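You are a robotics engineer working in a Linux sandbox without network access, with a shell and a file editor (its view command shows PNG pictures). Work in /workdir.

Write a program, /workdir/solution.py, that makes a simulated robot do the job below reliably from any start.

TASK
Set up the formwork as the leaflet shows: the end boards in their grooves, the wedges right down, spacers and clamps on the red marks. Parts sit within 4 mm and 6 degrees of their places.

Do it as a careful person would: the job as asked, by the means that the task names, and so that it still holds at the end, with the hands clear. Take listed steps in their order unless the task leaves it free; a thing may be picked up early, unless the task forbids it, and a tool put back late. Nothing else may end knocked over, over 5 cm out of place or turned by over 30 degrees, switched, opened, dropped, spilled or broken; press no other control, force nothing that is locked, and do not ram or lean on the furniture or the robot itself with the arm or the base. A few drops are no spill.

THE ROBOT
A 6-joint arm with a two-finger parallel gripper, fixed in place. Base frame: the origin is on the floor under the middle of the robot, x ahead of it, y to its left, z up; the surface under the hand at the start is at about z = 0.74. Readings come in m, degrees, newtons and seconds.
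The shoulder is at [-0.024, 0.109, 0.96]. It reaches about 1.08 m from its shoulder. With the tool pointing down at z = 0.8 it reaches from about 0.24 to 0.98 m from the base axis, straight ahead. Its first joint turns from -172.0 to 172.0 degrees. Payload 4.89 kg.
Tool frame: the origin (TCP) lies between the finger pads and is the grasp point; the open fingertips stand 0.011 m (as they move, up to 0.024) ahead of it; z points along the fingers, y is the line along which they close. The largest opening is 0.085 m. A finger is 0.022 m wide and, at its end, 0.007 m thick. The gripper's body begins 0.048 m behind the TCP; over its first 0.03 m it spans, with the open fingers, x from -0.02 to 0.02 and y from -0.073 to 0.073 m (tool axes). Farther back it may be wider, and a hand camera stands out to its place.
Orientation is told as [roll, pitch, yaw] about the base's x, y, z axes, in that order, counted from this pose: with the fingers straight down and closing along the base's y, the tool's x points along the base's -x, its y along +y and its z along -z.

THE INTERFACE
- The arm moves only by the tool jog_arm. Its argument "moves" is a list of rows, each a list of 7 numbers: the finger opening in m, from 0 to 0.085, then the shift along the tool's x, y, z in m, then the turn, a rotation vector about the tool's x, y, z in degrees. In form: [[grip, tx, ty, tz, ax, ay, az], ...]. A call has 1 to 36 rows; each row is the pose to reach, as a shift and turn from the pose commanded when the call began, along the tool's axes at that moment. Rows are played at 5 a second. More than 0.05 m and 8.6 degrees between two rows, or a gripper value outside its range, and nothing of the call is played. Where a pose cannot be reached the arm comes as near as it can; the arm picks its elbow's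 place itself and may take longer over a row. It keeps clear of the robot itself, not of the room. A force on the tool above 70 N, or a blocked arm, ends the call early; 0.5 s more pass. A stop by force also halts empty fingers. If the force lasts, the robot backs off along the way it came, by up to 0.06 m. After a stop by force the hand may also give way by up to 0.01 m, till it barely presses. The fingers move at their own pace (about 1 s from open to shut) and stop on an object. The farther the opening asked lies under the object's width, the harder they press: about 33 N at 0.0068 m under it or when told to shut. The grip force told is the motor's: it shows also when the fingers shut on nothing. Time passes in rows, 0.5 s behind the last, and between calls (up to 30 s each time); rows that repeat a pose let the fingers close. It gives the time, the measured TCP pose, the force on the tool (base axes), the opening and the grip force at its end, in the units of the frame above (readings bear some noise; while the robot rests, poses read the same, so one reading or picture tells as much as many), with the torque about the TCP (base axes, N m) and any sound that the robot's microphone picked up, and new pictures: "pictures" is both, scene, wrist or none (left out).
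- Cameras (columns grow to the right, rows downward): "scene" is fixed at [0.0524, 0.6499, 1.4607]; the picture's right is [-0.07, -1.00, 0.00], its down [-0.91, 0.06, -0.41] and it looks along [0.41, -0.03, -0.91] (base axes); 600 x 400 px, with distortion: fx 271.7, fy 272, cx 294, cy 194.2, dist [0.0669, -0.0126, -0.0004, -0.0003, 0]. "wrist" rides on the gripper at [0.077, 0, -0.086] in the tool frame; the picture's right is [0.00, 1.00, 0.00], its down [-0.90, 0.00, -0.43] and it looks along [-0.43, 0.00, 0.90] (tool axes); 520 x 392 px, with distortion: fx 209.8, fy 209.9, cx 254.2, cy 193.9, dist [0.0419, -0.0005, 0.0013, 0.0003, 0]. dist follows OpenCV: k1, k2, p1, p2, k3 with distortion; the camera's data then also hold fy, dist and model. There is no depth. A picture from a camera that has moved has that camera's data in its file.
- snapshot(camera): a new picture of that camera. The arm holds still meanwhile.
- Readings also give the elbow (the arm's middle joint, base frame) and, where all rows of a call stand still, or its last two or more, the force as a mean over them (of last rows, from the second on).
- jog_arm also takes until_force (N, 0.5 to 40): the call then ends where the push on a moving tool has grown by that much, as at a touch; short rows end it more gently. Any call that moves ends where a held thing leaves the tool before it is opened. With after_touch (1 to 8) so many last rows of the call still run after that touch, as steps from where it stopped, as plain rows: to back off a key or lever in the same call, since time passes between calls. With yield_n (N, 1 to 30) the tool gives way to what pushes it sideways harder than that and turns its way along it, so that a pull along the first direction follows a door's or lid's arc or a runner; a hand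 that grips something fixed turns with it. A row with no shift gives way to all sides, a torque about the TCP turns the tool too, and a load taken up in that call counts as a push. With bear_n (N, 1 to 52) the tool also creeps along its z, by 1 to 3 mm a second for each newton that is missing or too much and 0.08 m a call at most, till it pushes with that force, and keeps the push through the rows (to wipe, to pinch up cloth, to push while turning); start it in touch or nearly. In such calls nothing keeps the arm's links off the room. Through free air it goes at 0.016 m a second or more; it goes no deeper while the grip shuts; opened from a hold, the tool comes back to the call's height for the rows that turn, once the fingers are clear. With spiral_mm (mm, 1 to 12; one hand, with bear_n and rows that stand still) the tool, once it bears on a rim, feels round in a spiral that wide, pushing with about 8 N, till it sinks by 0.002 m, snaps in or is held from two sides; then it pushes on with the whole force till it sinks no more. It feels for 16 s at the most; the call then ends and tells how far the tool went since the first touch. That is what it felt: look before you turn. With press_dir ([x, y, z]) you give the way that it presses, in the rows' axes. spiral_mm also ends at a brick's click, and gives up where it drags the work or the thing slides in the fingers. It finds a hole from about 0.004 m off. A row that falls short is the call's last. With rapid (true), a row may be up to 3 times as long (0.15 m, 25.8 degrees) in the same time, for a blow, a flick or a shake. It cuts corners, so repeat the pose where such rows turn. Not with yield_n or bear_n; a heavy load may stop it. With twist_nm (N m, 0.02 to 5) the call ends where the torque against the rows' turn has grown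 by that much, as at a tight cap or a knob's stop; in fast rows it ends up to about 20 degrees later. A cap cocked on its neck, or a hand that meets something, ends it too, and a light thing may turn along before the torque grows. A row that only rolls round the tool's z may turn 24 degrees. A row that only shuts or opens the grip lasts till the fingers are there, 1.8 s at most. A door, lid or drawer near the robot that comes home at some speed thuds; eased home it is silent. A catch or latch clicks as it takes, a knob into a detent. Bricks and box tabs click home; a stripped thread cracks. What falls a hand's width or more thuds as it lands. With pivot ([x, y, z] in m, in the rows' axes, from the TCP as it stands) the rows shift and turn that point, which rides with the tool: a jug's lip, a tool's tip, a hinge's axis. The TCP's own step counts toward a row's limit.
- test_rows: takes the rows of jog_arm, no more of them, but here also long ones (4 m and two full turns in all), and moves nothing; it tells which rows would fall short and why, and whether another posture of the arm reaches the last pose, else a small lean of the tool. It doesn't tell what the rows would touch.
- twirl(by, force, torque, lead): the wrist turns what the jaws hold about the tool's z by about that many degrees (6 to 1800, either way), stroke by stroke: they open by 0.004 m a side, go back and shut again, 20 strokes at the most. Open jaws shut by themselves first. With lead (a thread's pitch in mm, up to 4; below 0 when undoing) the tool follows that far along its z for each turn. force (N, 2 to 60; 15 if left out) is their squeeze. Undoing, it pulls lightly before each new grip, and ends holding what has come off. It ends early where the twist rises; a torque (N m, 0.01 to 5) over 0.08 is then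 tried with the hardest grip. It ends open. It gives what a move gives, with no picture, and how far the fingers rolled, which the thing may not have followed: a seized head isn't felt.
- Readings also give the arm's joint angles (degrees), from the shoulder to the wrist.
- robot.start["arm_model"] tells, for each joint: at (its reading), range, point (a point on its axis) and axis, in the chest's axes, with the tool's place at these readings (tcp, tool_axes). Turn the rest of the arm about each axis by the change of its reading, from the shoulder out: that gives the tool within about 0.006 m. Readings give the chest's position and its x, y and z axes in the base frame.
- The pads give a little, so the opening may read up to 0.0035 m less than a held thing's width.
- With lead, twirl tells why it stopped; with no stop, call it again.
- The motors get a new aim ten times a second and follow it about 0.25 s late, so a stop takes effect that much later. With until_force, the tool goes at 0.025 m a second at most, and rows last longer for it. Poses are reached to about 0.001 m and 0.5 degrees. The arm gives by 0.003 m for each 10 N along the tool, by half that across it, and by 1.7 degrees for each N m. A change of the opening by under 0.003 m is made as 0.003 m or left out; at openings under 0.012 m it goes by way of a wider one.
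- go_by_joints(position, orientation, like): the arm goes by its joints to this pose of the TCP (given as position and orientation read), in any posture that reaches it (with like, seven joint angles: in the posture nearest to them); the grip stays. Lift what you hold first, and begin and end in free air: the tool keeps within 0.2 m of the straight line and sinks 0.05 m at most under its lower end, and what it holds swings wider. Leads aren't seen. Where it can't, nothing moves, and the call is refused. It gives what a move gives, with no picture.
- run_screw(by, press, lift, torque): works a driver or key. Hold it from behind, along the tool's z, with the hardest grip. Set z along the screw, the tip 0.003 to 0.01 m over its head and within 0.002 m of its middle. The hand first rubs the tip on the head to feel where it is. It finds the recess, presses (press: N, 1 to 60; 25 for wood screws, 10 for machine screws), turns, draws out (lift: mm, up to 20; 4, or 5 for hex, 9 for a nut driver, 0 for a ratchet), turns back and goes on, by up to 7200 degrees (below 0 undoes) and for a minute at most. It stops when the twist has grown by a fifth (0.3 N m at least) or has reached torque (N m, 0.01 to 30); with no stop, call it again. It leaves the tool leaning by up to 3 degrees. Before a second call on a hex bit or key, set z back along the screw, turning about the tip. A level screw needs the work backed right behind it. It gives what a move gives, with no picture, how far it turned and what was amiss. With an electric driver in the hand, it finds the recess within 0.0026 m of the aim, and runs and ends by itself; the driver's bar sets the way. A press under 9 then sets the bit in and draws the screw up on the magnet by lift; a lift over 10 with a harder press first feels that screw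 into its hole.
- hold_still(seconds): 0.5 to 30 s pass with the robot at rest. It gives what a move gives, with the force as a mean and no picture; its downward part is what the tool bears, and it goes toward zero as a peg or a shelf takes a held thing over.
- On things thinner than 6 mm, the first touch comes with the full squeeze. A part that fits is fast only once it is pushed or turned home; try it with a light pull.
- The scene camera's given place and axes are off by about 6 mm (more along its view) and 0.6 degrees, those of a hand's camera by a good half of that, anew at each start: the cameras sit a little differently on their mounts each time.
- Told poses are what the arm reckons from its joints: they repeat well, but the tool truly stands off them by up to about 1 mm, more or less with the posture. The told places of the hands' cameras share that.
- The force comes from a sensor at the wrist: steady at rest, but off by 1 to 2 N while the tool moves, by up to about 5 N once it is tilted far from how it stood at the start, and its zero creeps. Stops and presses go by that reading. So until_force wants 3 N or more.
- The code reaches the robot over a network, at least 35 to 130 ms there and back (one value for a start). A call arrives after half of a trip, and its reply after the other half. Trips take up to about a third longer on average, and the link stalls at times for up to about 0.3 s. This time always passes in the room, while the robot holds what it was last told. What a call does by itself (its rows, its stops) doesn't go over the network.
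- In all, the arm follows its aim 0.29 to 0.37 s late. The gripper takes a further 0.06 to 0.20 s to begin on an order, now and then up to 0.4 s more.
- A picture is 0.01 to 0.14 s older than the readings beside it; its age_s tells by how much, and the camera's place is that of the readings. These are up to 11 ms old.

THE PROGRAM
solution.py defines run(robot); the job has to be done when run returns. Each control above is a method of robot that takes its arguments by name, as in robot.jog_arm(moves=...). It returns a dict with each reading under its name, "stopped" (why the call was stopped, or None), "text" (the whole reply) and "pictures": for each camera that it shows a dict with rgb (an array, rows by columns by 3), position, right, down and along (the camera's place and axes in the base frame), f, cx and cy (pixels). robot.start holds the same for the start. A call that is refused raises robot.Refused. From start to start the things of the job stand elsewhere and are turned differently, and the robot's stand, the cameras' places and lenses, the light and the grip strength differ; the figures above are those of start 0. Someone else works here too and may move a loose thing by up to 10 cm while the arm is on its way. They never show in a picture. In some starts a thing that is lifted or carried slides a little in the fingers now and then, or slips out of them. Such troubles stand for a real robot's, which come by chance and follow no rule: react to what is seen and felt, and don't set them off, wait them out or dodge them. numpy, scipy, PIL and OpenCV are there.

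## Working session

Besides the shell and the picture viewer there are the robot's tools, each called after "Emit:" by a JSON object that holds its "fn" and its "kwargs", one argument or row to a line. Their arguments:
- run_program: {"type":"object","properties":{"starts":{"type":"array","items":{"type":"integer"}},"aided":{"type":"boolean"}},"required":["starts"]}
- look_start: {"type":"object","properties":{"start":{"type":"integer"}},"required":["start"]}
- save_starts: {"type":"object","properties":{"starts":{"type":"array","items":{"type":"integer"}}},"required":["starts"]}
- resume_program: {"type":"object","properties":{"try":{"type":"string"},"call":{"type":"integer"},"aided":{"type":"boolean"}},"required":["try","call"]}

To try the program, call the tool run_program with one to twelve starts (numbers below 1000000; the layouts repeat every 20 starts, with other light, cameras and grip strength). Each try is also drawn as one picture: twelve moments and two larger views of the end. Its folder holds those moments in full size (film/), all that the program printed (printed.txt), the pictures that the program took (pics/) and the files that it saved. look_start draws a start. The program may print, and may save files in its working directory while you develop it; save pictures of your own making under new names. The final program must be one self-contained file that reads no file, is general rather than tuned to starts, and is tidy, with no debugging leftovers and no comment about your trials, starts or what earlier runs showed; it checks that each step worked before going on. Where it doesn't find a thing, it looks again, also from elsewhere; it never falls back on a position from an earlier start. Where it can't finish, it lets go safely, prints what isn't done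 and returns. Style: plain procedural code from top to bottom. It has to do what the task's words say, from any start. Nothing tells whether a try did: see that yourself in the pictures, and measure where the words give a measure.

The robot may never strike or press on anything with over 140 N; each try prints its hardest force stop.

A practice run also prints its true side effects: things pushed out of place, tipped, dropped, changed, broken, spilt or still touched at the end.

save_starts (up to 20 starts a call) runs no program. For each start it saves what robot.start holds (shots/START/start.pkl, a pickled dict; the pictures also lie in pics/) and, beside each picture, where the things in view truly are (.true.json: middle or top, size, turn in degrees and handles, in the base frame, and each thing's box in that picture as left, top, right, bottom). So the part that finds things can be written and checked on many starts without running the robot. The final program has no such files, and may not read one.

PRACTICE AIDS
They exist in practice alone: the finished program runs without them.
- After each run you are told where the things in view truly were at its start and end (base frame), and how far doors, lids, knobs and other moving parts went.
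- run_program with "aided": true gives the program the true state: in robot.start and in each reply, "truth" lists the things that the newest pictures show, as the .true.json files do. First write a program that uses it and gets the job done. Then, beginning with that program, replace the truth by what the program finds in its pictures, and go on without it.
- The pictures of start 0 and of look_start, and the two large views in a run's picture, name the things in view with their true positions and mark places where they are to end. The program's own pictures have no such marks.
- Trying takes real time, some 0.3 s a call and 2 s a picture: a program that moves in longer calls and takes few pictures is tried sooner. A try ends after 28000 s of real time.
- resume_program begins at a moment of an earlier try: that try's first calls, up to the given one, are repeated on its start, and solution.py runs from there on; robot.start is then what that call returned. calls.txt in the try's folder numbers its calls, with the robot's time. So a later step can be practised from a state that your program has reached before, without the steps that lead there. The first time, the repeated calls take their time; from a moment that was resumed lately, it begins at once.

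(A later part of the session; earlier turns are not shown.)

```bash
cd /workdir && cat src/d_move.py src/e_plan.py
```

```text
# ---------------------------------------------------------------- moving

DOWN = spin(y=180)


def note(reply):
    """Keeps a reply's readings."""
    tool = np.eye(4)
    tool[:3, :3] = Rotation.from_euler("xyz", reply["orientation"], degrees=True).as_matrix()
    state["tool"] = frame(np.array(reply["position"]) * 1000 + state["bias"]) @ tool @ DOWN
    state["opening"] = min(reply["width"] * 1000, 85.3)
    state["force"] = np.array(reply.get("mean force") or reply["force"], float)
    state["reply"] = reply
    return reply


def play(poses, grip=None, **options):
    """Plays tool poses as rows; tells whether all were played. The reckoned aim is drawn toward the readings."""
    if grip is not None:
        state["grip"] = float(np.clip(grip, 0, 85))
    for first in range(0, len(poses), 36):
        batch = poses[first:first + 36]
        steps = [inv(state["aim"]) @ pose for pose in batch]
        rows = [[state["grip"] / 1000, *(step[:3, 3] / 1000).tolist(), *turn_of(step).tolist()] for step in steps]
        try:
            reply = note(state["robot"].jog_arm(moves=rows, **options))
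        except state["robot"].Refused as refusal:
            raise Trouble(f"a move was refused ({refusal})") from refusal
        miss = inv(batch[-1]) @ state["tool"]
        if reply["stopped"] or not is_near(batch[-1], state["tool"], 12, 4):
            state["aim"] = state["tool"]
            return False
        state["aim"] = batch[-1] @ frame(0.4 * miss[:3, 3], 0.3 * turn_of(miss))
    return True


def lean_and_yaw(tool):
    """Splits the tool's turn into a lean and a yaw, the yaw counted so as to pass the wrist's free range."""
    axis = np.cross((0, 0, -1), tool[:3, 2])
    lean = axis / max(norm(axis), 1e-9) * np.degrees(np.arctan2(norm(axis), -tool[2, 2]))
    joints = posture(tool)
    middle = joints["swing"] - joints["roll"] if joints else heading(tool[:3, 3]) - 12
    return np.r_[lean[:2], middle + wrap(heading(-(spin(*-lean) @ tool)[:3, 0]) - middle)]


def glide(start, goal, step=45.0, turn=8.0):
    """Poses along a straight line that speed up and slow down smoothly."""
    first, last = (np.r_[pose[:3, 3], lean_and_yaw(pose)] for pose in (start, goal))
    span = last - first
    count = int(1.5 * max(norm(span[:3]) / step, (norm(span[3:5]) + abs(span[5])) / turn)) + 1
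    share = np.arange(1, count + 1) / count
    return [frame(p[:3], (p[3], p[4], 0)) @ spin(z=p[5]) @ DOWN for p in first + span * (share ** 2 * (3 - 2 * share))[:, None]]


def bulk(tool, opening, load):
    """Balls (x, y, z, radius) for the hand and its load, which is given as (kind, pose in the tool)."""
    balls = hand_balls(round(opening))
    if load is not None:
        balls = np.vstack([balls, np.insert(carry(load[1], SHAPES[load[0]]["probes"]), 3, 0, 1)])
    return np.column_stack([carry(tool, balls[:, :3]), balls[:, 3]])


def gap(balls, things, limit=40.0):
    """The least gap between some balls and the things, up to a limit."""
    if not things:
        return limit
    shapes, poses = [SHAPES[thing["kind"]] for thing in things], np.array([thing["pose"] for thing in things])
    middles, halves = (np.array([shape[key] for shape in shapes])[..., None] for key in ("middle", "half"))
    local = poses[:, :3, :3].transpose(0, 2, 1) @ (balls[:, :3].T - poses[:, :3, 3:])
    near = (abs(local - middles) - halves).max(1) - balls[:, 3] < limit
    return min([limit] + [(distance(local[index].T[near[index]], shapes[index]["solids"]) - balls[near[index], 3]).min()
                          for index in np.flatnonzero(near.any(1))])


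def headroom(balls):
    return (balls[:, 2] - balls[:, 3]).min() - state["table"]


def clearance(tool, opening, things, load=None, limit=40.0):
    """The least gap between the arm, the hand and its load, and the table and the things."""
    joints = posture(tool)
    if joints is None:
        return -100.0
    balls = np.vstack([bulk(tool, opening, load), joints["balls"]])
    return min(headroom(balls), gap(balls, things, limit))


def route(start, goal, opening, load=None):
    """A clear way from one tool pose to another: up, across above all loose things, and down."""
    things = obstacles()

    def leg_is_clear(first, last, need, growth, wanted):
        return all(clearance(pose, opening, things, load, wanted) >= min(wanted, need + growth * norm(pose[:3, 3] - first[:3, 3]))
                   for pose in glide(first, last, 20, 6)[::-1])

    ends = (start, goal)
    needs = [max(clearance(end, opening, things, load), least) - 1.5 for end, least in zip(ends, (-5, 0))]
    top = max(end[2, 3] + max(0, 110 - headroom(bulk(end, opening, load))) for end in ends)
    for wanted in (24.0, 9.0):
        for rise in (0, 25, 55, 100, 160, 230):
            stops = []
            for end, need in zip(ends, needs):
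                above = raised(end, top + rise - end[2, 3])
                drawn = [(shifted(above, -share * end[:3, 3] * (1, 1, 0)), 0.15 * (share > 0)) for share in (0, 0.03, 0.07, 0.13, 0.2)]
                stops.append(next((stop for stop, growth in drawn if clearance(stop, opening, things, load, wanted) >= wanted
                                   and leg_is_clear(end, stop, need, growth, wanted)), None))
            if all(stop is not None for stop in stops) and leg_is_clear(*stops, wanted, 0, wanted):
                return glide(start, stops[0]) + glide(*stops) + glide(stops[1], goal) + [goal]
    return None


def obstacles(*but):
    return [thing for thing in state["things"] if thing["pose"] is not None and not any(thing is other for other in but)]


def still_held():
    return state["held"] is not None and state["opening"] > state["held"]["width"] - 5


def check_hold():
    if state["held"] is not None and not still_held():
        raise Trouble("the part slipped out of the fingers")


def follow(path, grip):
    """Plays a path through free air."""
    played = play(path, grip)
    check_hold()
    if not played:
        raise Trouble("the hand was stopped on its way")


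def travel(goal, grip=None):
    """Takes the hand, with what it holds, to a pose by a clear way."""
    held = state["held"]
    load = held and (held["thing"]["kind"], held["pose"])
    path = route(state["aim"], goal, max(state["opening"], grip or 0), load)
    if path is None:
        raise Trouble("there is no clear way for the hand")
    follow(path, grip)


def slide(goal, grip=None):
    """A short straight move in free air."""
    follow(glide(state["aim"], goal, 14, 4) + [goal], grip)


def creep(goal, force, step=2.0):
    """A slow straight move that ends at a touch; tells whether it got to the end without one."""
    move = inv(state["aim"]) @ goal
    count = int(np.clip(norm(move[:3, 3]) / step, 2, 36))
    shares = np.arange(1, count + 1) / count
    return play([state["aim"] @ frame(move[:3, 3] * share, turn_of(move) * share) for share in shares], until_force=force)


def backed(tool, by):
    return shifted(tool, -by * tool[:3, 2])


def snap(camera="wrist"):
    reply = state["robot"].snapshot(camera=camera)
    if camera == "scene":
        return make_view(reply["pictures"][camera])
    return make_view(reply["pictures"][camera], state["tool"], state["opening"])


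def looking(target, yaw, away, pitch):
    """The tool pose from which the hand camera has a point in the free middle of its picture."""
    tool = spin(z=yaw) @ spin(y=pitch) @ DOWN
    return frame(np.array(target) - tool[:3, :3] @ (CAMERA + away * np.array((-0.26, 0, 0.966)))) @ tool


def view_of(target, yaw=None, away=370, pitches=(10, 0, -10, -20, -30, -40)):
    """Takes a picture of a point from above, or from as near there as the arm gets; gives a list with that one, or an empty list."""
    for pitch in pitches:
        tool = looking(target, heading(target) if yaw is None else yaw, away, pitch)
        if clearance(tool, 85, obstacles()) > 20 and (path := route(state["aim"], tool, 85)):
            if not play(path, 85):
                if "force" in (state["reply"]["stopped"] or ""):
                    raise Trouble("the hand was stopped on its way")
                play([state["aim"]] * 2)
            return [snap()]
    return []


# ---------------------------------------------------------------- planning grasps

# Where a part can be held: the point, the axis along which the fingers close, the width there,
# how far the fingertips may reach past the point, and what speaks against that hold.
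HOLDS = dict(
    side=[((x, 0, 58), "y", 20.8, (10, 4), abs(x) / 12) for x in (0, -20, 20)],
    end=[((x, 0, 58), "y", 14.8, (10, 4), abs(x) / 10) for x in (0, -15, 15, -30, 30)],
    wedge=[((0, y, 73), "x", 35, (10, 4), abs(y) / 6) for y in (0, -4, 4, -7, 7)] + [((0, 0, 77), "y", 19.5, (8, 3), 4)],
    spacer=[((x, 0, 19), "y", 22, (7, 3), abs(x) / 5) for x in (0, -8, 8, -15, 15, -24, 24, -40, 40)],
    bar=[((x, 0, 0), "y", 10.4, (7, 3), abs(x) / 12) for x in (0, -15, 15, -35, 35)],
    pipe=[((0, 0, 56), "y", 25, (10, 4), 0)],
    clamp=[((x, 0, 36), "y", 19.4, (8, 3), abs(x) / 10) for x in (0, -15, 15)])

# Further holds, from all round, for a part that has fallen.
ODD_HOLDS = dict(
    side=[((x, 0, 35), "z", 69.8, (7, 3, -1), abs(x) / 7) for x in (0, -15, 15, -35, 35, -60, 60, -90, 90)]
    + [((x, 0, 58), "y", 20.8, (10, 4), abs(x) / 7) for x in (-50, 50, -90, 90)],
    end=[((x, 0, 35), "z", 69.5, (5, 2, -1), abs(x) / 10) for x in (0, -20, 20, -40, 40)]
    + [((x, 0, z), "y", 14.8, (10, 4), 3) for x in (-45, 45) for z in (35, 58)],
    wedge=[((0, 0, z), "x", 35, (5, 1), 2) for z in (30, 50, 70)] + [((0, 0, z), "y", 11.3 + z / 8.5, (12, 6), 3) for z in (35, 55, 72)],
    spacer=[((x, 0, 13.5), axis, width, (9, 5, 1), abs(x) / 10) for x in (0, -41, 41) for axis, width in (("y", 22), ("z", 27))],
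    bar=[((x, 0, 0), "y", 10.4, (7, 3), abs(x) / 8) for x in (-60, 60, -90, 90)],
    pipe=[((0, 0, z), "y", 25, (10, 6, 2), 1) for z in (35, 50)],
    clamp=[((x, 0, 36), axis, width, (7, 3, -1), abs(x) / 8) for x in (0, -15, 15, -35, 35, -55, 55) for axis, width in (("y", 19.4), ("z", 11.9))])
CLOSING = dict(x=spin(z=90), y=UPRIGHT, z=spin(x=90))

# The turns about its middle that leave a part looking the same.
SAME = dict(
    side=[UPRIGHT, spin(y=180)], end=[UPRIGHT, spin(z=180), spin(x=180), spin(y=180)],
    wedge=[UPRIGHT, spin(z=180)], spacer=[UPRIGHT, spin(z=180)], clamp=[UPRIGHT, spin(z=180)],
    bar=[spin(z=flip) @ spin(x=roll) for flip in (0, 180) for roll in range(0, 360, 4)],
    pipe=[spin(x=flip) @ spin(z=turn) for flip in (0, 180) for turn in range(0, 360, 15)])

# Tilting the hand this far lets its camera see the end face of the part in the fingers.
TILT = dict(clamp=15)

LOOK = 85.0
RELEASE = 8.0


def alike(kind, pose):
    middle = frame(SHAPES[kind]["middle"])
    return [pose @ middle @ turn @ inv(middle) for turn in SAME[kind]]


def slant(tool):
    return degrees(acos(max(-1, min(1, -tool[2, 2]))))


def slant_cost(tool):
    return slant(tool) / 15 + (slant(tool) / 30) ** 2


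def pose_cost(tools, opening, things):
    """What speaks against some tool poses: tight gaps, a stretched arm, a twisted wrist."""
    least = 6.0
    for tool in tools:
        least = clearance(tool, opening, things, limit=least)
        if least < 1.2:
            return np.inf
    joints = [posture(tool) for tool in tools]
    bend, roll = min(each["bend"] for each in joints), max(abs(each["roll"]) for each in joints)
    return (6 - least) ** 2 / 3 + max(0, 32 - bend) / 5 + roll / 200 + max(0, roll - 145) / 8


def best_setting(kind, in_hand, width, goals, things):
    """Of some goals, the one that suits a hold best, as (cost, goal); the goal is None if none does."""
    back = inv(in_hand)
    tools = np.array([goal["pose"] for goal in goals]) @ back
    options = [(goals[index]["cost"] + slant_cost(tools[index]), index) for index in np.flatnonzero(tools[:, 2, 2] < -0.35)]
    best = np.inf, None
    for cost, index in sorted(options):
        if cost >= best[0]:
            break
        goal, tool = goals[index], tools[index]
        way = [shifted(tool, goal["way"] * goal["hover"] * share) for share in (0, 1.0, 0.5)]
        cost += pose_cost(way + [backed(tool, 30)], width + RELEASE, things)
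        if cost < best[0] and posture(raised(way[1], 30)):
            best = cost, goal
    return best


@cache
def grasps_of(kind, odd):
    """The ways to hold a part, as (cost, the tool's pose in the part, width, openings in which the hand clears the part)."""
    part, grasps = [dict(kind=kind, pose=UPRIGHT)], []
    for point, axis, width, depths, cost in (ODD_HOLDS if odd else HOLDS)[kind]:
        for tilt in range(-180, 180, 15) if odd else np.arange(-97.5, 98, 7.5):
            for flip in (0, 180) if kind == "side" or axis == "z" else (0,):
                for depth in depths:
                    grasp = frame(point) @ CLOSING[axis] @ spin(z=flip) @ spin(y=tilt) @ DOWN @ frame((0, 0, depth - fingertip(width)))
                    against = cost + (depths[0] - depth) / 4 + (3 if odd else np.clip(TILT.get(kind, -99) + tilt, 0, 20) * 0.4)
                    openings = [opening for opening in (min(width + 16, 85), width + 11, width + 7)
                                if all(gap(bulk(backed(grasp, by), opening, None), part, 2) > 1.2 for by in (0, 20, 40))]
                    if openings:
                        grasps.append((against, grasp, width, openings))
    return grasps


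def best_grasp(thing, goals, bound=np.inf, odd=False, settings=None):
    """The best way to take a thing so that it can be set at one of some goals; None if there is none."""
    kind, others = thing["kind"], obstacles(thing)
    grasps = grasps_of(kind, False) + (grasps_of(kind, True) if odd else [])
    options = [(cost + slant_cost(pose @ grasp), pose, grasp, width, openings) for pose in alike(kind, thing["pose"])
               for cost, grasp, width, openings in grasps if pose[2, :3] @ grasp[:3, 2] < -0.4]
    best, least = None, min((goal["cost"] for goal in goals), default=np.inf)
    settings = {} if settings is None else settings
    for cost, pose, grasp, width, openings in sorted(options, key=lambda option: option[0]):
        tool = pose @ grasp
        if cost + least >= bound:
            break
        if cost + settings.get(id(grasp), least) >= bound or clearance(tool, width, others, limit=2) < 1.2:
            continue
        if id(grasp) not in settings:
            settings[id(grasp)] = best_setting(kind, inv(grasp), width, goals, others)[0]
        way = [tool, backed(tool, LOOK), backed(tool, 25), backed(tool, 55), raised(tool, 45)]
        for opening in openings:
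            total = cost + settings[id(grasp)] + (width + 16 - opening) / 6
            if total < bound and (total := total + pose_cost(way, opening, others)) < bound:
                bound = total
                best = dict(thing=thing, cost=total, turn=inv(thing["pose"]) @ pose, grasp=grasp, width=width, opening=opening)
    return best
```

```bash
cd /workdir && cat src/f_form.py
```

```text
# ---------------------------------------------------------------- the form

# The leaflet's steps. A place is a kind of part and a side of the plate.
STEPS = [(kind, side) for kind in ("side", "end", "wedge", "spacer", "bar", "pipe", "clamp") for side in (1, -1)]
NAMES = dict(side="side board", end="end board", wedge="wedge", spacer="spacer", bar="bar", pipe="pipe", clamp="clamp")

# How far above its place a part waits for the last look, and how far above it it first meets a rim.
HOVER = dict(side=32, end=82, wedge=80, spacer=82, bar=62, pipe=26, clamp=42)
ENTRY = dict(side=13, end=70, wedge=38, spacer=70, bar=10, pipe=14, clamp=30)

# How hard a part that is well in may be pushed, and how far above its place it may then be let go.
PUSH = dict(side=7, end=7, wedge=18, spacer=7, bar=7, pipe=7, clamp=12)
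SHORT = dict(side=5, end=20, wedge=14, spacer=8, bar=7.5, pipe=7, clamp=18)
PRESSED = ("end", "wedge", "clamp")


def home(place):
    """Where the leaflet puts a part."""
    kind, side = place
    return state["plate"]["pose"] @ dict(
        side=frame((0, side * 62.6, FLOOR), (0, 0, 90 + side * 90)), end=frame((side * 125, 0, FLOOR), (0, 0, 90)),
        wedge=frame((side * 38, -78.4, FLOOR + 0.3), (3.4, 0, 0)), spacer=frame((side * 85, 0, FLOOR), (0, 0, 90)),
        bar=frame((0, side * 25, FLOOR + 22.2)), pipe=frame((side * 35, 0, FLOOR)),
        clamp=frame((side * 85, 0, RIM - 30.2), (0, 0, 90)))[kind]


def part_at(place):
    return next((thing for thing in state["things"] if thing["place"] == place), None)


def on_plate(thing):
    x, y, z = carry(inv(state["plate"]["pose"]) @ thing["pose"], SHAPES[thing["kind"]]["probes"]).T
    return ((abs(x) < 182) & (y > -122) & (y < 102) & (z > FLOOR - 4)).any()


def spanning(kind, first, last, z):
    """The level pose, at a height over the table, whose x runs through two points."""
    return frame((*(first + last)[:2] / 2, state["table"] + z), (0, 0, heading(last - first)))


def point_of(place, point):
    """A point of a set part, given as it would lie in the plate's frame if the part were right at home."""
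    part = part_at(place)
    return carry(part["pose"] @ inv(home(place)) @ state["plate"]["pose"], point)


def target(place):
    """Where to set a part so that it fits those that are set already."""
    kind, side = place
    plate = state["plate"]["pose"]
    if place == ("side", -1):
        return shifted(home(place), -2 * plate[:3, 1])
    if kind in ("end", "spacer", "clamp"):
        x, _, z = carry(inv(plate), home(place)[:3, 3])
        first, last = (point_of(("side", s), (x, s * 58, RIM)) for s in BOTH)
        if kind == "end":
            return spanning(kind, first, last, z)
        return shifted(home(place), plate[:3, 1] * carry(inv(plate), (first + last) / 2)[1])
    if kind == "bar":
        pose = spanning(kind, *(point_of(("spacer", s), (s * 85, side * 25, FLOOR + 22)) for s in BOTH), FLOOR + 22.2)
        return pose @ frame((-carry(inv(plate), pose[:3, 3])[0], 0, 0))
    return home(place)


def goals_for(place):
    """The poses in which a part may be let go at its place, each with the way in and a cost.

    The back board and the wedges go in aslant, along the rail and the blocks. A spacer may be let
    go on one edge, leaning inward so that the knuckles clear the end board, and a wedge part way down.
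    """
    kind, side = place
    plate, pose = state["plate"]["pose"], target(place)
    way = plate[:3, :3] @ (0, -0.09 if kind == "wedge" or place == ("side", 1) else 0, 1)
    variants = [(pose, 0, 0)]
    if kind == "spacer":
        edge = plate @ frame((side * 74, 0, FLOOR))
        variants += [(edge @ frame((side * lean / 12, 0, 0), (0, -side * lean, 0)) @ inv(edge) @ pose, 0, lean / 6) for lean in range(6, 25, 3)]
    if kind == "wedge":
        variants += [(shifted(pose, way * short), short, 2 + short / 4) for short in (6, 12)]
    return [dict(pose=each, rest=pose, way=way, hover=HOVER[kind] - short, entry=ENTRY[kind] - short,
                 spare=0 if short else 12, cost=cost, place=place)
            for variant, short, cost in variants for each in alike(kind, variant)]


def offset(kind, pose, wanted):
    """How far a part is off a pose, in mm at its middle and in degrees, and its pose as named nearest to that."""
    named = max(alike(kind, pose), key=lambda each: np.trace(wanted[:3, :3].T @ each[:3, :3]))
    middle, axis = SHAPES[kind]["middle"], dict(bar=0, pipe=2).get(kind)
    turn = norm(turn_of(inv(wanted) @ named))
    if axis is not None:
        turn = np.degrees(np.arcsin(min(1, norm(np.cross(wanted[:3, axis], named[:3, axis])))))
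    return norm(carry(named, middle) - carry(wanted, middle)), turn, named


# ---------------------------------------------------------------- putting a part down on the way

# The ways of resting on the bench, from the one nearest to a part's place to the farthest. A fallen
# part is stood up by turning it about the closing line, which for most goes by way of its end.
STAGES = dict(
    side=[[UPRIGHT], [ON_END], FALLEN["side"]], end=[[UPRIGHT], [ON_END], [spin(x=90)]],
    wedge=[[spin(x=86.6)], [spin(x=180)], [ON_END]], spacer=[[UPRIGHT], [ON_END], FALLEN["spacer"]],
    bar=[[UPRIGHT]], pipe=[[UPRIGHT], [ON_END]], clamp=[[UPRIGHT], [ON_END], FALLEN["clamp"]])


def free_spot(*but):
    """The freest spot of the bench in front of the plate, at an easy reach."""
    plate, things = state["plate"]["pose"], obstacles(*but)
    worth = {}
    for x in range(-440, 441, 30):
        for y in range(-330, 1, 30):
            spot = carry(plate, (x, y, 0))
            room = min(gap(np.array([[*spot[:2], spot[2] + 15, 0]]), things, 220), y + 440)
            worth[tuple(spot)] = room - abs(norm(spot[:2]) - 580) / 5 - 1000 * (not 430 < norm(spot[:2]) < 760)
    return max(worth, key=worth.get)


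def stops_at(spot, kind, turns):
    """A part's poses on a spot of the bench, resting in some ways and turned every way."""
    return [frame(spot, (0, 0, yaw)) @ resting(kind, turn) for turn in turns for yaw in range(0, 360, 30)]


def stop_goals(kind, pose, cost):
    return [dict(pose=each, rest=each, way=np.array([0, 0, 1.0]), hover=25, entry=0, spare=12, cost=cost, place=None)
            for each in alike(kind, pose)]


def spare_goals(thing):
    """Goals on a free spot for a part that is merely to be out of the hand or out of the way."""
    kind, spot = thing["kind"], free_spot(thing)
    return [goal for stage, turns in enumerate(STAGES[kind]) for pose in stops_at(spot, kind, turns)
            for goal in stop_goals(kind, pose, 6 * stage)]


def plan_for(thing, goals):
    """The best grasp of a part, and its goals: the given ones, and stops from which it can be taken anew for them."""
    kind, pose, spot = thing["kind"], thing["pose"], free_spot(thing)
    plan = best_grasp(thing, goals, odd=True)
    for turns in STAGES[kind]:
        bound = plan["cost"] if plan else 150
        stops, settings = [], {}
        for thing["pose"] in stops_at(spot, kind, turns) if bound > 22 else ():
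            onward = best_grasp(thing, goals, min([bound - 10] + [stop["cost"] - 4 for stop in stops]), True, settings)
            stops += stop_goals(kind, thing["pose"], onward["cost"] + 10) if onward else []
        thing["pose"], goals = pose, goals + stops
        plan = (stops and best_grasp(thing, goals, bound, odd=True)) or plan
    return plan, goals
```

```bash
cd /workdir && cat src/g_task.py src/x_dev.py
```

```text
# ---------------------------------------------------------------- looking around

SURVEY = [(-300, 130), (-480, 30), (-330, -80), (0, -230), (300, -180), (480, -120), (480, 80), (300, 20), (250, 240), (430, 260)]
SECOND_SURVEY = [(500, 300), (330, 330), (130, 180), (380, 130), (540, -10), (400, -290), (170, -250), (-130, -280),
                 (-430, -230), (-500, 200), (-330, 300), (-130, 180)]


def add_thing(kind, pose=None):
    state["things"].append(dict(kind=kind, pose=pose, place=None, last=None, searches=0))
    return state["things"][-1]


def find_plate(first):
    """Finds the plate in the scene picture, else with the hand camera from high up."""
    views = [first]
    for swing in (None, 20, 60, -20, -60):
        if swing is not None:
            travel(spin(z=swing) @ frame((480, 0, state["table"] + 340)) @ DOWN, 85)
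            views = [snap("scene"), snap()]
        poses = [fit("plate", guess @ spin(z=turn), views, doubt=(20, 20, 6, 0.5, 0.5, 5), reaches=(3, 2, 1.5))
                 for guess in guesses("plate", UPRIGHT, views, (frame((0, 0, state["table"])), 100, 900, -700, 900), 4) for turn in (0, 180)]
        pose = max(poses, key=lambda each: rate("plate", each, views)[0], default=None)
        if pose is not None and rate("plate", pose, views)[0] > 0.58:
            return frame((*pose[:2, 3], state["table"]), (0, 0, heading(pose[:3, 0])))
    raise Trouble("the base plate was not found")


def measure_plate():
    """Looks at the plate from several sides, which also calibrates the hand camera."""
    plate = state["plate"]
    middle = carry(plate["pose"], (0, 0, FLOOR))
    views = []
    for turn, away, pitch in ((0, 300, 10), (0, 230, -15), (90, 250, -12), (150, 270, 15), (-90, 250, -12)):
        views += view_of(middle, heading(middle) - 12 + turn, away, [pitch])
    if len(views) < 3:
        raise Trouble("the base plate is out of reach")
    state["bias"] = reading_bias(views)
    calibrate(plate, views)
    if rate("plate", plate["pose"], views)[0] < 0.6:
        raise Trouble("the base plate could not be measured")
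    state["table"] = plate["pose"][2, 3]
    return views


def views_round(spot, away, most=5):
    """Takes pictures of a spot from above and from round about."""
    views, yaw = [], heading(spot)
    aside = np.cross((0, 0, 130), spot) / norm(spot[:2])
    for shift, turn, pitches in ((0, -70, (-10, -20, 0)), (0, 0, (-20, -30, -40)), (0, 70, (-10, -20, 0)), (0, 150, (-10, 0)),
                                 (0, 20, (10, 0)), (1, 0, (0, -15, -30)), (-1, 0, (0, -15, -30)), (0, 0, (-45,))):
        if len(views) < most:
            views += view_of(spot + shift * aside, yaw + turn, away, pitches)
    return views


def likeliest(views, spot):
    """Of the things that lack a pose, the one that pictures round a spot bear out best, as (merit, kind, pose)."""
    known, rated, plate = obstacles(), [(0, None, None)], state["plate"]["pose"]
    areas = [(frame((*spot[:2], state["table"])), -230, 230, -230, 230)]
    if norm(spot[:2] - plate[:2, 3]) < 350:
        areas.append((raised(plate, FLOOR), -150, 150, -120, 70))
    for kind in filter(lacking, SHAPES) if len(views) > 2 else ():
        rests = [USUAL[kind]] + [resting(kind, turn) for turn in FALLEN.get(kind, ())]
        poses = [pose for rest in rests for area in areas for pose, _ in candidates(kind, rest, views, area, 6)]
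        poses += [fit(kind, home(place), views, known, (2, 2, 0.15, 0.02, 0.02, 2)) for place in STEPS if place[0] == kind and len(areas) > 1]
        rated += [(merit(kind, pose, views, known), kind, pose) for pose in poses if not overlaps(kind, pose, known)]
        if kind in NAMES:
            rated += [(merit(kind, pose, views, known) - 0.04, kind, pose) for pose in any_way(kind, views, spot)]
    return max(rated, key=lambda entry: entry[0])


def hunt(spot):
    """Looks round a spot for things that lack a pose, and makes sure of each from close by."""
    wide = views_round(np.r_[spot[:2], state["table"] + 20], 340)
    review(wide, 400)
    while lacking():
        worth, kind, pose = likeliest(wide, spot)
        if worth < 0.33:
            return
        centre = carry(pose, SHAPES[kind]["middle"])
        close = views_round(centre, 190 + 0.8 * SHAPES[kind]["radius"])
        review(close)
        worth, kind, pose = likeliest(close if len(close) > 3 else close + wide, centre)
        if worth < 0.45:
            return
        thing = min(lacking(kind), key=lambda each: np.inf if each["last"] is None else norm(each["last"] - centre))
        thing["pose"] = pose
        check_grooves(thing, close, 0)


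def find_things(views=()):
    """Looks for what has no pose: round where it was last, in the form, all over the bench, then from other sides."""
    plate = state["plate"]["pose"]

    def hunt_for(things):
        for thing in things:
            if thing["pose"] is None and thing["last"] is not None:
                hunt(thing["last"])

    for thing in lacking():
        thing["searches"] += 1
    hunt_for(lacking())
    views = list(views)
    for spots in (SURVEY, SECOND_SURVEY):
        if lacking():
            views += [view for spot in spots for view in view_of(carry(plate, (*spot, 0)))]
            review(views, 450)
            hunt_for(search(views, (plate, -620, 640, -400, 440)))
    for spot in ((0, 0), (-330, 50), (330, -100), (330, 150), (0, 200), (0, -250)):
        if lacking():
            hunt(carry(plate, (*spot, 0)))


def survey():
    """Finds the plate, the leaflet and all parts."""
    state["plate"] = add_thing("plate", find_plate(make_view(state["robot"].start["pictures"]["scene"])))
    wall = add_thing("wall", state["plate"]["pose"])
    views = measure_plate()
    plate = wall["pose"] = state["plate"]["pose"]
    add_thing("leaflet")
    for x in (0, -150, 150):
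        if lacking("leaflet"):
            views += view_of(carry(plate, (x, 200, 0)), away=400)
            search(views, (plate, -300, 300, 200, 420))
    if lacking("leaflet"):
        raise Trouble("the leaflet, which the arm has to keep clear of, was not found")
    for kind in ["stand", "rack"] + [kind for kind, _ in STEPS]:
        add_thing(kind)
    find_things(views)


def refit_set(thing, views):
    """Refits a part that is set: right down where it was let go, unless the pictures clearly show it standing higher."""
    kind, others, start = thing["kind"], obstacles(thing), thing["let_go"]
    pivot = frame(carry(start, SHAPES[kind]["middle"]), turn_of(state["plate"]["pose"]))
    slack = 0.3 if kind == "end" else 2.5
    down = fit(kind, start, views, others, (slack, slack, 0.03, 0.03, 0.03, slack), pivot, (4, 3, 2, 1.5))
    best = evidence(kind, down, views, others) * 1.15 + 5, down
    for rise in (4, 9, 15) if kind in PRESSED else ():
        high = fit(kind, raised(start, rise), views, others, (1, 1, 3, 2, 1, 1), pivot, (4, 3, 2, 1.5))
        if high[2, 3] > down[2, 3] + 2.5:
            best = max(best, (evidence(kind, high, views, others), high), key=lambda option: option[0])
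    thing["pose"] = best[1]
    check_grooves(thing, views, 8)
    edges, _, amount = rate(kind, thing["pose"], views, others)
    if amount > 0.3 and edges < 0.25:
        lose(thing)


def inspect():
    """Looks into the form from two places and refits the parts that are set; those not seen there lose their place."""
    plate = state["plate"]["pose"]
    views = [view for x in (50, -50) for view in view_of(carry(plate, (x, -5, FLOOR)), heading(plate[:3, 1]), 255, [12])]
    if not views:
        raise Trouble("the form cannot be seen")
    for view in views:
        view["told"] = inv(drift(view, [state["plate"]], obstacles(state["plate"]))) @ view["told"]
    for thing in obstacles():
        if thing["place"]:
            refit_set(thing, views)
    review(views)


# ---------------------------------------------------------------- taking and setting a part

def take(plan, goals):
    """Looks at a part from close by, grasps it and lifts it."""
    thing, missing = plan["thing"], len(lacking())
    for _ in range(3):
        tool = thing["pose"] @ plan["turn"] @ plan["grasp"]
        wide = clearance(backed(tool, LOOK), 85, obstacles()) > 10
        travel(backed(tool, LOOK), 85 if wide else plan["opening"])
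        review([snap()])
        if len(lacking()) > missing:
            raise Trouble("things are not where they were")
        seen = thing["pose"] @ plan["turn"] @ plan["grasp"]
        if is_near(seen, tool, 5, 5) and clearance(seen, plan["opening"], obstacles(thing)) > 0.8:
            break
        plan = best_grasp(thing, goals, odd=True)
        if plan is None:
            raise Trouble("the part cannot be reached")
    else:
        raise Trouble("the part does not stay in one place")
    lift = max(45, state["table"] + RIM + 12 - carry(thing["pose"], SHAPES[thing["kind"]]["corners"])[:, 2].min()) if on_plate(thing) else 0
    lose(thing)
    play([backed(seen, LOOK)], plan["opening"])
    if not creep(backed(seen, 35), 6, 5) or not creep(seen, 5, 3):
        raise Trouble("the fingers met something on the way to the part")
    play([seen], 0)
    if not -4.5 < state["opening"] - plan["width"] < 2.5:
        raise Trouble("the fingers did not close on the part")
    miss = inv(state["tool"]) @ seen
    pose = frame(miss[:3, 3] * (1, 0, 1)) @ inv(plan["grasp"])
    state["held"] = dict(thing=thing, width=plan["width"], pose=pose, grasped=pose)
    if not lift:
        slide(raised(seen, 45))
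    elif not creep(raised(seen, lift), 20, 4):
        check_hold()
        creep(seen, 5)
        let_go(None)
        raise Trouble("the part is stuck")


def surprise(change, usual, jump, scale):
    """What speaks against a change: it is either within the usual play, or a jump."""
    return min((change / usual) ** 2 / 2, jump + abs(change) / scale)


def find_in_hand(view, touched):
    """The held part's pose in a picture. It may have sunk between the pads, or swung about them, chiefly after a touch."""
    held, tool = state["held"], view["tool"]
    kind = held["thing"]["kind"]
    pads = tool @ frame((0, 0, fingertip(held["width"]) - 8)) @ spin(y=np.degrees(np.arctan2(-tool[2, 0], -tool[2, 2])))

    def against(pose, before):
        change = inv(pads) @ pose @ inv(tool @ before) @ pads
        aside, _, down = change[:3, 3]
        return (surprise(aside, 1.2, 2, 1) + surprise(down, 1, 1 if touched or down > 0 else 4, 8)
                + surprise(turn_of(change)[1], 1, 1 if touched else 2.5, 8)) * (3 if kind == "bar" else 1)

    starts = [(held["grasped"], 0, 0)] + [(held["pose"], sink, swing) for sink in (0, 2.5, 5, 8, 11, 15, -3, -7)
                                          for swing in (0, -3, 3, -6, 6, -10, 10, -15, 15, -21, 21, -28, 28)]
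    poses = [fit_held(kind, pads @ frame((0, 0, sink), (0, swing, 0)) @ inv(pads) @ tool @ start, view, pads,
                      (0.8, 0.5, 1.5 if sink else 0.5, 0.8, 1.5 if swing else 0.4, 0.5), (5, 3, 2)) for start, sink, swing in starts]
    return max(poses, key=lambda pose: held_evidence(kind, pose, view) - min(against(pose, held["pose"]), against(pose, held["grasped"]) + 0.5))


def look_at_load(touched=False):
    """Takes a picture and finds how the part lies in the fingers; gives the picture with the part left out."""
    held, view = state["held"], snap()
    check_hold()
    kind, pose = held["thing"]["kind"], find_in_hand(view, touched)
    if support(view, kind, pose).mean() < 0.3:
        raise Trouble("the part in the fingers was not made out")
    held["pose"] = inv(view["tool"]) @ pose
    for piece in SHAPES[kind]["pieces"]:
        blank(view, carry(pose, piece), 3)
    return view


def choose_goal(goals):
    """The goal that suits the part as it lies in the fingers; once chosen, a goal is kept if it can be."""
    held = state["held"]
    goal = best_setting(held["thing"]["kind"], held["pose"], held["width"], goals, obstacles())[1]
    if goal is None:
        raise Trouble("the part cannot be set as it lies in the fingers")
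    goal["cost"] = min(each["cost"] for each in goals) - 2
    return goal


def line_up(goals, touched):
    """Brings the held part right over one of its goals; gives that goal and the part's pose there, as the arm reckons it."""
    for _ in range(5):
        goal = choose_goal(goals)
        tool = shifted(goal["pose"], goal["way"] * goal["hover"]) @ inv(state["held"]["pose"])
        if not is_near(state["aim"], tool, 60, 12):
            travel(raised(tool, 30))
            look_at_load(touched)
            continue
        slide(tool)
        view = look_at_load(touched)
        form = [thing for thing in obstacles() if thing["place"] or thing["kind"] == "plate"]
        pose = drift(view, form, ()) @ goal["pose"] if goal["place"] else goal["pose"]
        if is_near(tool, shifted(pose, goal["way"] * goal["hover"]) @ inv(state["held"]["pose"]), 3, 2):
            return goal, pose
    raise Trouble("the part does not keep still in the fingers")


def steer(tool):
    """Goes down to a pose, and again while the readings put the held part's corners more than a hair beside it."""
    corners = carry(state["held"]["pose"], SHAPES[state["held"]["thing"]["kind"]]["corners"])
    for detour in ((0, 0, 0), (1.5, 0.7, 3), (-0.7, -1.5, 3)):
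        play([shifted(tool, detour)] * 2 + [tool] * 2)
        errors = carry(state["tool"], corners) - carry(tool, corners)
        if norm(errors[corners[:, 2] > np.median(corners[:, 2]) - 1, :2].mean(0)) < 0.5:
            return


def lower(goal, pose):
    """Lowers the held part till it bears, with more force once it is well in; gives how far it stays above its goal."""
    tool = pose @ inv(state["held"]["pose"])
    if goal["place"]:
        steer(shifted(tool, goal["way"] * min(goal["hover"] - 4, goal["entry"] + 8)))
    if creep(shifted(tool, -goal["way"] * min(3, goal["spare"])), 4) and goal["spare"]:
        creep(shifted(tool, -goal["way"] * goal["spare"]), 4, 1.5)
    if 1.5 < state["tool"][2, 3] - tool[2, 3] < goal["entry"] - 9:
        creep(shifted(tool, -2 * goal["way"]), PUSH[state["held"]["thing"]["kind"]], 1.5)
    return state["tool"][2, 3] - tool[2, 3]


def let_go(pose):
    """Opens the fingers a little and draws them back; the part is expected at a pose."""
    held = state["held"]
    play([state["aim"]], held["width"] + RELEASE)
    held["thing"].update(pose=pose, let_go=pose)
    state["held"] = None
    slide(backed(state["aim"], 30))


def set_down(goals):
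    """Carries the held part to the goal that suits it and lets it go there, trying beside it if it catches on a rim."""
    thing, plate = state["held"]["thing"], state["plate"]["pose"]
    for attempt, aside in enumerate(((0, 0), (0.7, -0.7), (-0.7, 0.7), (-1.2, -0.7), (1.2, 0.7))):
        goal, pose = line_up(goals, attempt > 0)
        height = lower(goal, shifted(pose, plate[:3, :2] @ aside))
        check_hold()
        if height < (SHORT[thing["kind"]] if goal["place"] else 22):
            let_go(goal["rest"])
            thing["place"] = goal["place"]
            return
        slide(shifted(state["aim"], goal["way"] * (goal["hover"] - height)))
    raise Trouble("the part does not go in")


def put_away():
    """Puts the held part down on a free spot, by touch alone."""
    held = state["held"]
    goal = choose_goal(spare_goals(held["thing"]))
    tool = goal["pose"] @ inv(held["pose"])
    travel(raised(tool, 50))
    creep(raised(tool, -20), 4)
    held["thing"]["last"] = state["tool"][:3, 3]
    let_go(None)


def free_hand():
    """After trouble: puts a held part away, or else opens the fingers and draws back."""
    held = state["held"]
    if held is not None:
        play([state["aim"]] * 4)
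    if still_held():
        put_away()
        return
    if held is not None:
        held["thing"]["last"], state["held"] = state["tool"][:3, 3], None
    if state["grip"] == 0:
        play([state["aim"]], state["opening"] + 12)
    if headroom(bulk(state["aim"], state["opening"], None)) < 110:
        play(glide(state["aim"], backed(state["aim"], 45), 10))


def press(thing):
    """Pushes a part down with the shut fingertips."""
    top = carry(thing["pose"], (0, 0, 2 * SHAPES[thing["kind"]]["middle"][2]))
    plate = state["plate"]["pose"]
    tool = frame(top + (0, 0, fingertip(0)), (0, 0, heading(plate[:3, 1]))) @ DOWN
    travel(raised(tool, 22), 0)
    creep(raised(tool, -16), 20)
    slide(raised(state["aim"], 30))


def sits(part, place, shift, turn):
    off = offset(place[0], part["pose"], home(place))
    return off[0] < shift and off[1] < turn and off[2][2, 3] < home(place)[2, 3] + 0.8 * shift


def is_home(place, strict=False):
    part = part_at(place)
    return part is not None and sits(part, place, *((3.2, 4.5) if strict else (4, 6)))


def move_part(parts, goals):
    """Takes the handiest of some parts to one of some goals, or to a stop on the way; tells whether one could be taken."""
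    plans = [(plan, goals) for thing in parts if (plan := best_grasp(thing, goals, 20))]
    plans = plans or [option for thing in parts if (option := plan_for(thing, goals))[0]]
    if not plans:
        return False
    plan, goals = min(plans, key=lambda option: option[0]["cost"])
    take(plan, goals)
    set_down(goals)
    thing = plan["thing"]
    if thing["place"]:
        inspect()
    else:
        review(views_round(middle_of(thing), 200 + SHAPES[thing["kind"]]["radius"], 3), 450)
    return True


def set_after(place):
    """The parts that are set and belong to later steps than a place."""
    return [part for other in STEPS[STEPS.index(place):] if other[0] != place[0] and (part := part_at(other))]


def fill(place):
    """One move toward filling a place: what is in the way goes first, then the part is set or pressed home."""
    kind, part = place[0], part_at(place)
    loose = [thing for thing in obstacles() if thing["kind"] in NAMES and not thing["place"]]
    strays = sorted(filter(on_plate, loose), key=lambda thing: -middle_of(thing)[2])
    for thing in strays:
        for other in STEPS:
            if other[0] == thing["kind"] and not part_at(other) and sits(thing, other, 3.2, 4.5):
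                pose = offset(other[0], thing["pose"], home(other))[2]
                thing.update(place=other, pose=pose, let_go=pose)
                return
    if part is not None and kind in PRESSED and part["pose"][2, 3] > home(place)[2, 3] + 2:
        press(part)
        inspect()
        return
    for thing in strays + set_after(place)[-1:]:
        if move_part([thing], goals_for(place) if thing["kind"] == kind and not part and not set_after(place) else spare_goals(thing)):
            return
    parts = [part] if part else [thing for thing in loose if thing["kind"] == kind]
    if not parts:
        raise Trouble("none was found")
    if not move_part(parts, goals_for(place)):
        raise Trouble("it cannot be taken as it lies")


def assemble():
    """Works on the first place that isn't filled, till all are. After trouble it frees the hand and looks anew."""
    tries, troubled = dict.fromkeys(STEPS, 0), False
    while True:
        place = next((each for each in STEPS if not is_home(each, tries[each] < 4 and not set_after(each))), None)
        if place is None and not troubled:
            return
        place = place or STEPS[-1]
        tries[place] += 1
        if tries[place] > 30:
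            raise Trouble(f"the {NAMES[place[0]]} did not come to sit right")
        try:
            if troubled:
                free_hand()
            if any(thing["searches"] < 2 or thing["kind"] == place[0] for thing in lacking()):
                find_things()
            if troubled:
                inspect()
            else:
                fill(place)
            troubled = False
        except Trouble as trouble:
            print(f"{NAMES[place[0]]}: {trouble}")
            troubled = True


def run(robot):
    state.clear()
    state.update(robot=robot, mount=np.eye(4), bias=np.zeros(3), table=740.0, things=[], held=None, grip=85.0)
    learn_arm(robot.start)
    note(robot.start)
    state["aim"] = state["tool"]
    try:
        survey()
        assemble()
    except Trouble as trouble:
        print("Stopped:", trouble)
    undone = [NAMES[place[0]] for place in STEPS if not is_home(place)]
    print("Not done: " + ", ".join(undone) if undone else "The formwork is set up.")cat: src/x_dev.py: No such file or directory
```

```bash
cd /workdir && cat x_dev.py tr.sh ed.py ovm.py t20.py t22.py; ls runs
```

```text
import pickle, time, traceback, copy
np.set_printoptions(precision=1, suppress=True, linewidth=200)
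LOG, TXT, WALL = [], [], [0, 0]
_print = print
def print(*a):
    say('PRINT', *a); state['prints'] = state.get('prints', 0) + ('slipped' not in a[0]); state['slips'] = state.get('slips', 0) + ('slipped' in a[0])
    if 'slipped' in a[0]: return
    if 'set up' in a[0] or 'Not done' in a[0]: _print(*a, state['slips'], 'slips', state['prints'] - 1, 'other')
    if state['prints'] == LIMIT and 'Not done' not in a[0] and 'Stopped' not in a[0]: raise RuntimeError('enough trouble')
LIMIT = 9
KEEP = ()
DROPS = 6
DICE = np.random.default_rng(int(time.time() * 1000) % 100000)
def say(*a):
    TXT.append(f"[{state.get('reply', {}).get('clock', 0):.0f} c{state.get('calls', 0)} p{len(LOG)}] " + ' '.join(str(x) for x in a))
def loc(T):
    L = inv(state['plate']['pose']) @ T
    return f"{L[:3, 3]} {Rotation.from_matrix(L[:3, :3]).as_euler('xyz', degrees=True)}"
def six(T): return f"{T[:3, 3]}{turn_of(T)}"
def hook(name, after=None, before=None):
    f = globals()[name]
    def g(*a, **k):
        ctx = before(*a, **k) if before else None
        r = f(*a, **k)
        if after: after(r, ctx, *a, **k)
        return r
    globals()[name] = g
class Spy:
    def __init__(self, robot): self.r = robot; self.start = robot.start; self.Refused = robot.Refused
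    def jog_arm(self, **k):
        state['calls'] = state.get('calls', 0) + 1
        h = state['held']
        if h and 'fate' not in h: h['fate'] = int(DICE.integers(2, 45)) if DROPS > state.get('drops', 0) and DICE.random() < 0.35 and not any(l in KEEP for l in [h['thing']['kind']]) else 10 ** 6
        if h and state['grip'] == 0 and h['fate'] < len(k['moves']) and 'until_force' not in k:
            n = h['fate']; h['fate'] = 10 ** 6; state['drops'] = state.get('drops', 0) + 1
            rows = [list(x) for x in k['moves'][:n + 3]]
            for x in rows[n:]: x[0] = min(0.085, h['width'] / 1000 + 0.007)
            self.r.jog_arm(moves=rows); r = dict(self.r.jog_arm(moves=[[0] * 7])); state['calls'] += 1
            r['stopped'] = 'test drop'; say('DROP', h['thing']['kind'], r['width']); return r
        if h and 'until_force' not in k: h['fate'] -= len(k['moves'])
        t = time.time(); r = self.r.jog_arm(**k); WALL[0] += time.time() - t
        odd = [l for l in r['text'].split('\n') if ':' not in l or 'sound' in l or 'hear' in l]
        if not r['stopped'] and ('short' in r['text'] or 'reach' in r['text']): say('SHORT', r['text'][:300])
        if (r['stopped'] and 'as much as was asked' not in r['stopped']) or odd: say('STOP', r['stopped'], odd, r['width'], r['force'])
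        return r
    def snapshot(self, **k):
        state['calls'] = state.get('calls', 0) + 1
        t = time.time(); r = self.r.snapshot(**k); WALL[1] += time.time() - t; h = state['held']
        LOG.append(dict(pic=r['pictures'][k['camera']], camera=k['camera'], tool=state['tool'], opening=state['opening'], truth=r.get('truth'), mount=state['mount'], bias=state['bias'], table=state['table'], calls=state['calls'], grip=state['grip'],
                        things=[dict(t) for t in state['things']], held=h and dict(h, thing=dict(h['thing']))))
        return r
hook('fill', before=lambda p: say('=== fill', p))
hook('search', after=lambda r, c, *a, **k: say('search', f'{time.process_time() - c[1]:.0f}s', *[f"\n      {t['kind']} {loc(t['pose'])}" for t in c[0] if t['pose'] is not None and (len(c[0]) < 6 or abs(t['pose'][2, 2]) < 0.9)], 'lacking', [t['kind'] for t in lacking()]), before=lambda *a, **k: (lacking(), time.process_time()))
hook('take', before=lambda plan, goals: say('take', plan['thing']['kind'], lie(plan['thing']['kind'], plan['thing']['pose']), 'cost %.1f' % plan['cost'], 'grasp', plan['grasp'][:3, 3], 'slant %.0f' % slant(plan['thing']['pose'] @ plan['turn'] @ plan['grasp']), plan['width'], plan['opening']),
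     after=lambda r, c, *a: say('  taken', state['opening'], state['reply']['grip_force'], state['force']))
hook('review', before=lambda *a: [(t, t['pose']) for t in obstacles()],
     after=lambda r, c, *a: [say('  review', t['kind'], 'LOST ' + loc(p) if t['pose'] is None else six(inv(p) @ t['pose'])) for t, p in c if t['pose'] is None or norm(t['pose'][:3, 3] - p[:3, 3]) > 2.5])
hook('look_at_load', before=lambda *a: state['held']['pose'], after=lambda r, c, *a: (norm((inv(c) @ state['held']['pose'])[:3, 3]) > 1.2 or norm(turn_of(inv(c) @ state['held']['pose'])) > 1) and say('  inhand', six(inv(c) @ state['held']['pose'])))
hook('line_up', after=lambda r, c, *a: say('  lined', (inv(r[0]['pose']) @ r[1])[:3, 3], 'goal', r[0]['place'] or lie(state['held']['thing']['kind'], r[0]['pose']), 'slant %.0f' % slant(state['tool'])))
hook('steer', before=lambda t: state['calls'], after=lambda r, c, t: say('  steer', state['calls'] - c, six(inv(t @ state['held']['pose']) @ state['tool'] @ state['held']['pose'])))
hook('creep', after=lambda r, c, g, f, *a: r or f == 4 or say('  touch', f, '%.1f short' % norm(state['tool'][:3, 3] - g[:3, 3]), state['force']))
hook('lower', after=lambda r, c, goal, pose: say('  lower', '%.1f' % r, six(inv(pose) @ state['tool'] @ state['held']['pose']), state['force']))
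hook('inspect', before=lambda: [(t, t['pose']) for t in obstacles() if t['place']],
     after=lambda r, c: [say('  inspect', t['kind'], 'LOST' if t['pose'] is None else f"{t['place']} {six(inv(home(t['place'])) @ t['pose'])}") for t, p in c if t['pose'] is None or norm(t['pose'][:3, 3] - p[:3, 3]) > 0.7 or not t.get('told') and not t.update(told=1)])
def lie(kind, p):
    l = inv(state['plate']['pose']) @ p
    return f"{carry(l, SHAPES[kind]['middle'])} up{[round(float(x), 2) for x in l[2, :3]]}"
hook('hunt', before=lambda s: say('hunt', carry(inv(state['plate']['pose']), s)[:2], [t['kind'] for t in lacking()]))
hook('likeliest', after=lambda r, c, v, s: say('  likeliest', len(v), '%.2f' % r[0], r[1], r[1] and lie(r[1], r[2])))
hook('put_away', before=lambda: say('put_away'))
hook('press', before=lambda t: say('press', t['kind']))
_run = run
def run(robot):
    try:
        _run(Spy(robot))
    except Exception:
        _print(traceback.format_exc()[-60:]); say(traceback.format_exc())
    finally:
        for p in STEPS:
            if part_at(p): say('END', p, six(inv(home(p)) @ part_at(p)['pose']))
        say('cpu', round(time.process_time()), 'wall jog/snap', np.round(WALL))
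        open('trace.txt', 'w').write('\n'.join(TXT) + '\n')
        pickle.dump(dict(log=LOG, plate=state.get('plate'), things=state['things']), open('log.pkl', 'wb'))
# usage: sh tr.sh RUN  -> condensed story
grep "DROP\|STOP\|PRINT\|likeliest\| take \|LOST\|put_away\|press\|cpu\|Error" runs/$1/trace.txt | grep -v "test drop\|slipped\|raise " | sed 's/; the commanded pose is now the measured one//; s/stopped in //; s/ grasp \[[^]]*\]//; s/ c[0-9]* p/ p/; s/  */ /g; s/\[ /[/g; s/\.[0-9]\([] ]\)/\1/g' | awk '/ take /{ if ($0 ~ /up\[-?0\.?0?, -?0\.?0?, -?1/ && $0 !~ /cost [2-9][0-9]/) next } {print}' | cut -c1-130
import re
def sub(f,a,b,n=1):
    f=f if '/' in f or f.endswith('.py') else [x for x in __import__('glob').glob('src/*.py') if x.startswith('src/'+f)][0]
    s=open(f).read(); assert s.count(a)>=1,(f,a); open(f,'w').write(s.replace(a,b) if n==0 else s.replace(a,b,n))
def redef(name,new):
    import glob
    for f in glob.glob('src/*.py'):
        s=open(f).read(); m=re.search(r'^def '+name+r'\(.*?(?=^\S|\Z)',s,re.S|re.M)
        m=re.search(r'^def '+name+r'\([^\n]*\n(?:(?:[ \t][^\n]*)?\n)*',s,re.M)
        if m:
            open(f,'w').write(s[:m.start()]+(new.strip('\n')+'\n\n\n' if new.strip() else '')+s[m.end():]); return
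    raise Exception(name)
exec(open('h.py').read())
T=[]; sc=float(sys.argv[2]); crop=eval(sys.argv[3])
for a in sys.argv[4:]:
    run,ids=a.split(':'); L=getlog('runs/'+run.replace('/','_start'))
    for i in ids.split(','):
        im=tile(L,abs(int(i)),sc,crop,not i.startswith('-')); cv2.putText(im,run,(60,18),0,0.5,(0,255,255),1); T.append(im)
grid(T,int(sys.argv[1]),'v/a.png')
src=open('t5.py').read(); exec(src[:src.index("if __name__")])
def sim(n,kind,turn,rng,pose=None):
    S=pickle.load(open(f'shots/{n}/start.pkl','rb')); learn_arm(S)
    plate=dict(kind='plate',pose=PL(n),place=None)
    state.update(table=740.,plate=plate,held=None,things=[plate,dict(kind='wall',pose=PL(n),place=None)]+scene_things(n))
    want=(kind,-1)
    for place in STEPS:
        C=sorted([t for t in state['things'] if t['kind']==place[0] and not t['place']],key=lambda t:-t['pose'][2,2])
        if not C: C=[dict(kind=place[0],place=None,pose=home(place))]; state['things']+=C
        t=C[0]
        if place==want: break
        t.update(pose=home(place),place=place)
    if turn is not None:
        p0=t['pose'][:2,3].copy()
        for i in range(200):
            sh=rng.uniform(0,.7); p=p0*(1-sh)+PL(n)[:2,3]*sh+rng.normal(0,25+i,2)
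            T=frame((*p,740),(0,0,rng.uniform(0,360)))@resting(kind,turn)
            if gap(np.insert(carry(T,np.vstack([SHAPES[kind]['probes'],SHAPES[kind]['core']])),3,0,1),obstacles(t))>2: break
        t['pose']=T
    out=[]; t0=time.time()
    for step in range(5):
        plan,G=plan_for(t,goals_for(want))
        if plan is None: out.append('NONE'); break
        tool=t['pose']@plan['turn']@plan['grasp']; c,g=best_setting(kind,inv(plan['grasp']),plan['width'],G,obstacles(t)); tp=g['pose']@plan['grasp']
        r0=route(looking(carry(PL(n),(0,0,0)),heading(PL(n)[:3,1]),255,12),backed(tool,LOOK),plan['opening'])
        t['pose']=None
        r=route(raised(tool,45),raised(shifted(tp,g['way']*g['hover']),30),plan['width'],(kind,inv(plan['grasp'])))
        out.append(f"c{plan['cost']:.0f} w{plan['width']:.0f} {slant(tool):.0f}/{slant(tp):.0f} {plan['grasp'][:3,3].round()}->{'home' if g['place'] else g['pose'][2,:3].round()+0}"+('' if r else ' NOROUTE')+('' if r0 else ' NOROUTE0'))
        t['pose']=g['rest']
        if g['place']: break
    print(n,kind,None if turn is None else turn_of(turn).round(),' | '.join(out),f'{time.time()-t0:.0f}s',flush=True)
if __name__=='__main__':
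    rng=np.random.default_rng(int(sys.argv[1]))
    for kind in sys.argv[2].split(','):
        if kind.isdigit(): sim(int(kind),'wedge',None,rng); continue
        for turn in FALLEN[kind]: sim(int(rng.integers(20)),kind,turn,rng)
exec(open('h.py').read())
def rep(run,end,n=5,drop=None):
    L=getlog('runs/'+run); V=[at(L,i) for i in range(end-n,end)]
    s=carry(camera_of(V[0]),(0,0,0)); 
    # spot = common look-at point
    A=sum(np.eye(3)-np.outer(d,d) for d in [v['tool'][:3,:3]@(-.26,0,.966) for v in V]); b=sum((np.eye(3)-np.outer(d,d))@camera_of(v)[:3,3] for v in V for d in [v['tool'][:3,:3]@(-.26,0,.966)])
    spot=np.linalg.solve(A,b); t0=time.time(); w,k,p=likeliest(V,spot)
    pl=inv(state['plate']['pose']); print(run,end,'%.2f'%w,k,k and (carry(pl@p,SHAPES[k]['middle']).round(1),(pl@p)[2,:3].round(2)),f'{time.time()-t0:.0f}s',
      'truth',[(carry(pl,np.array(t['centre'])*1000).round(),t['tilt']) for t in L[end-1]['truth'] or [] if k and NAMES_.get(t['name'],[0])[0]==k and norm(np.array(t['centre'])*1000-spot)<150],flush=True)
NAMES_=NAMES; NAMES=dict(side="side board", end="end board", wedge="wedge", spacer="spacer", bar="bar", pipe="pipe", clamp="clamp")
if __name__=='__main__':
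    for a in sys.argv[1:]:
        r,e=a.split(':'); [rep(r.replace('/','_start'),int(x)) for x in e.split(',')]
002_start1
003_start4
004_start1
005_start15
006_start0
006_start12
006_start16
006_start3
006_start7
006_start9
007_start1
008_start1
009_start0
009_start1
009_start3
009_start9
010_start0
010_start12
010_start15
010_start16
010_start3
010_start9
011_start10
011_start12
011_start13
011_start15
011_start16
011_start2
011_start5
011_start7
```

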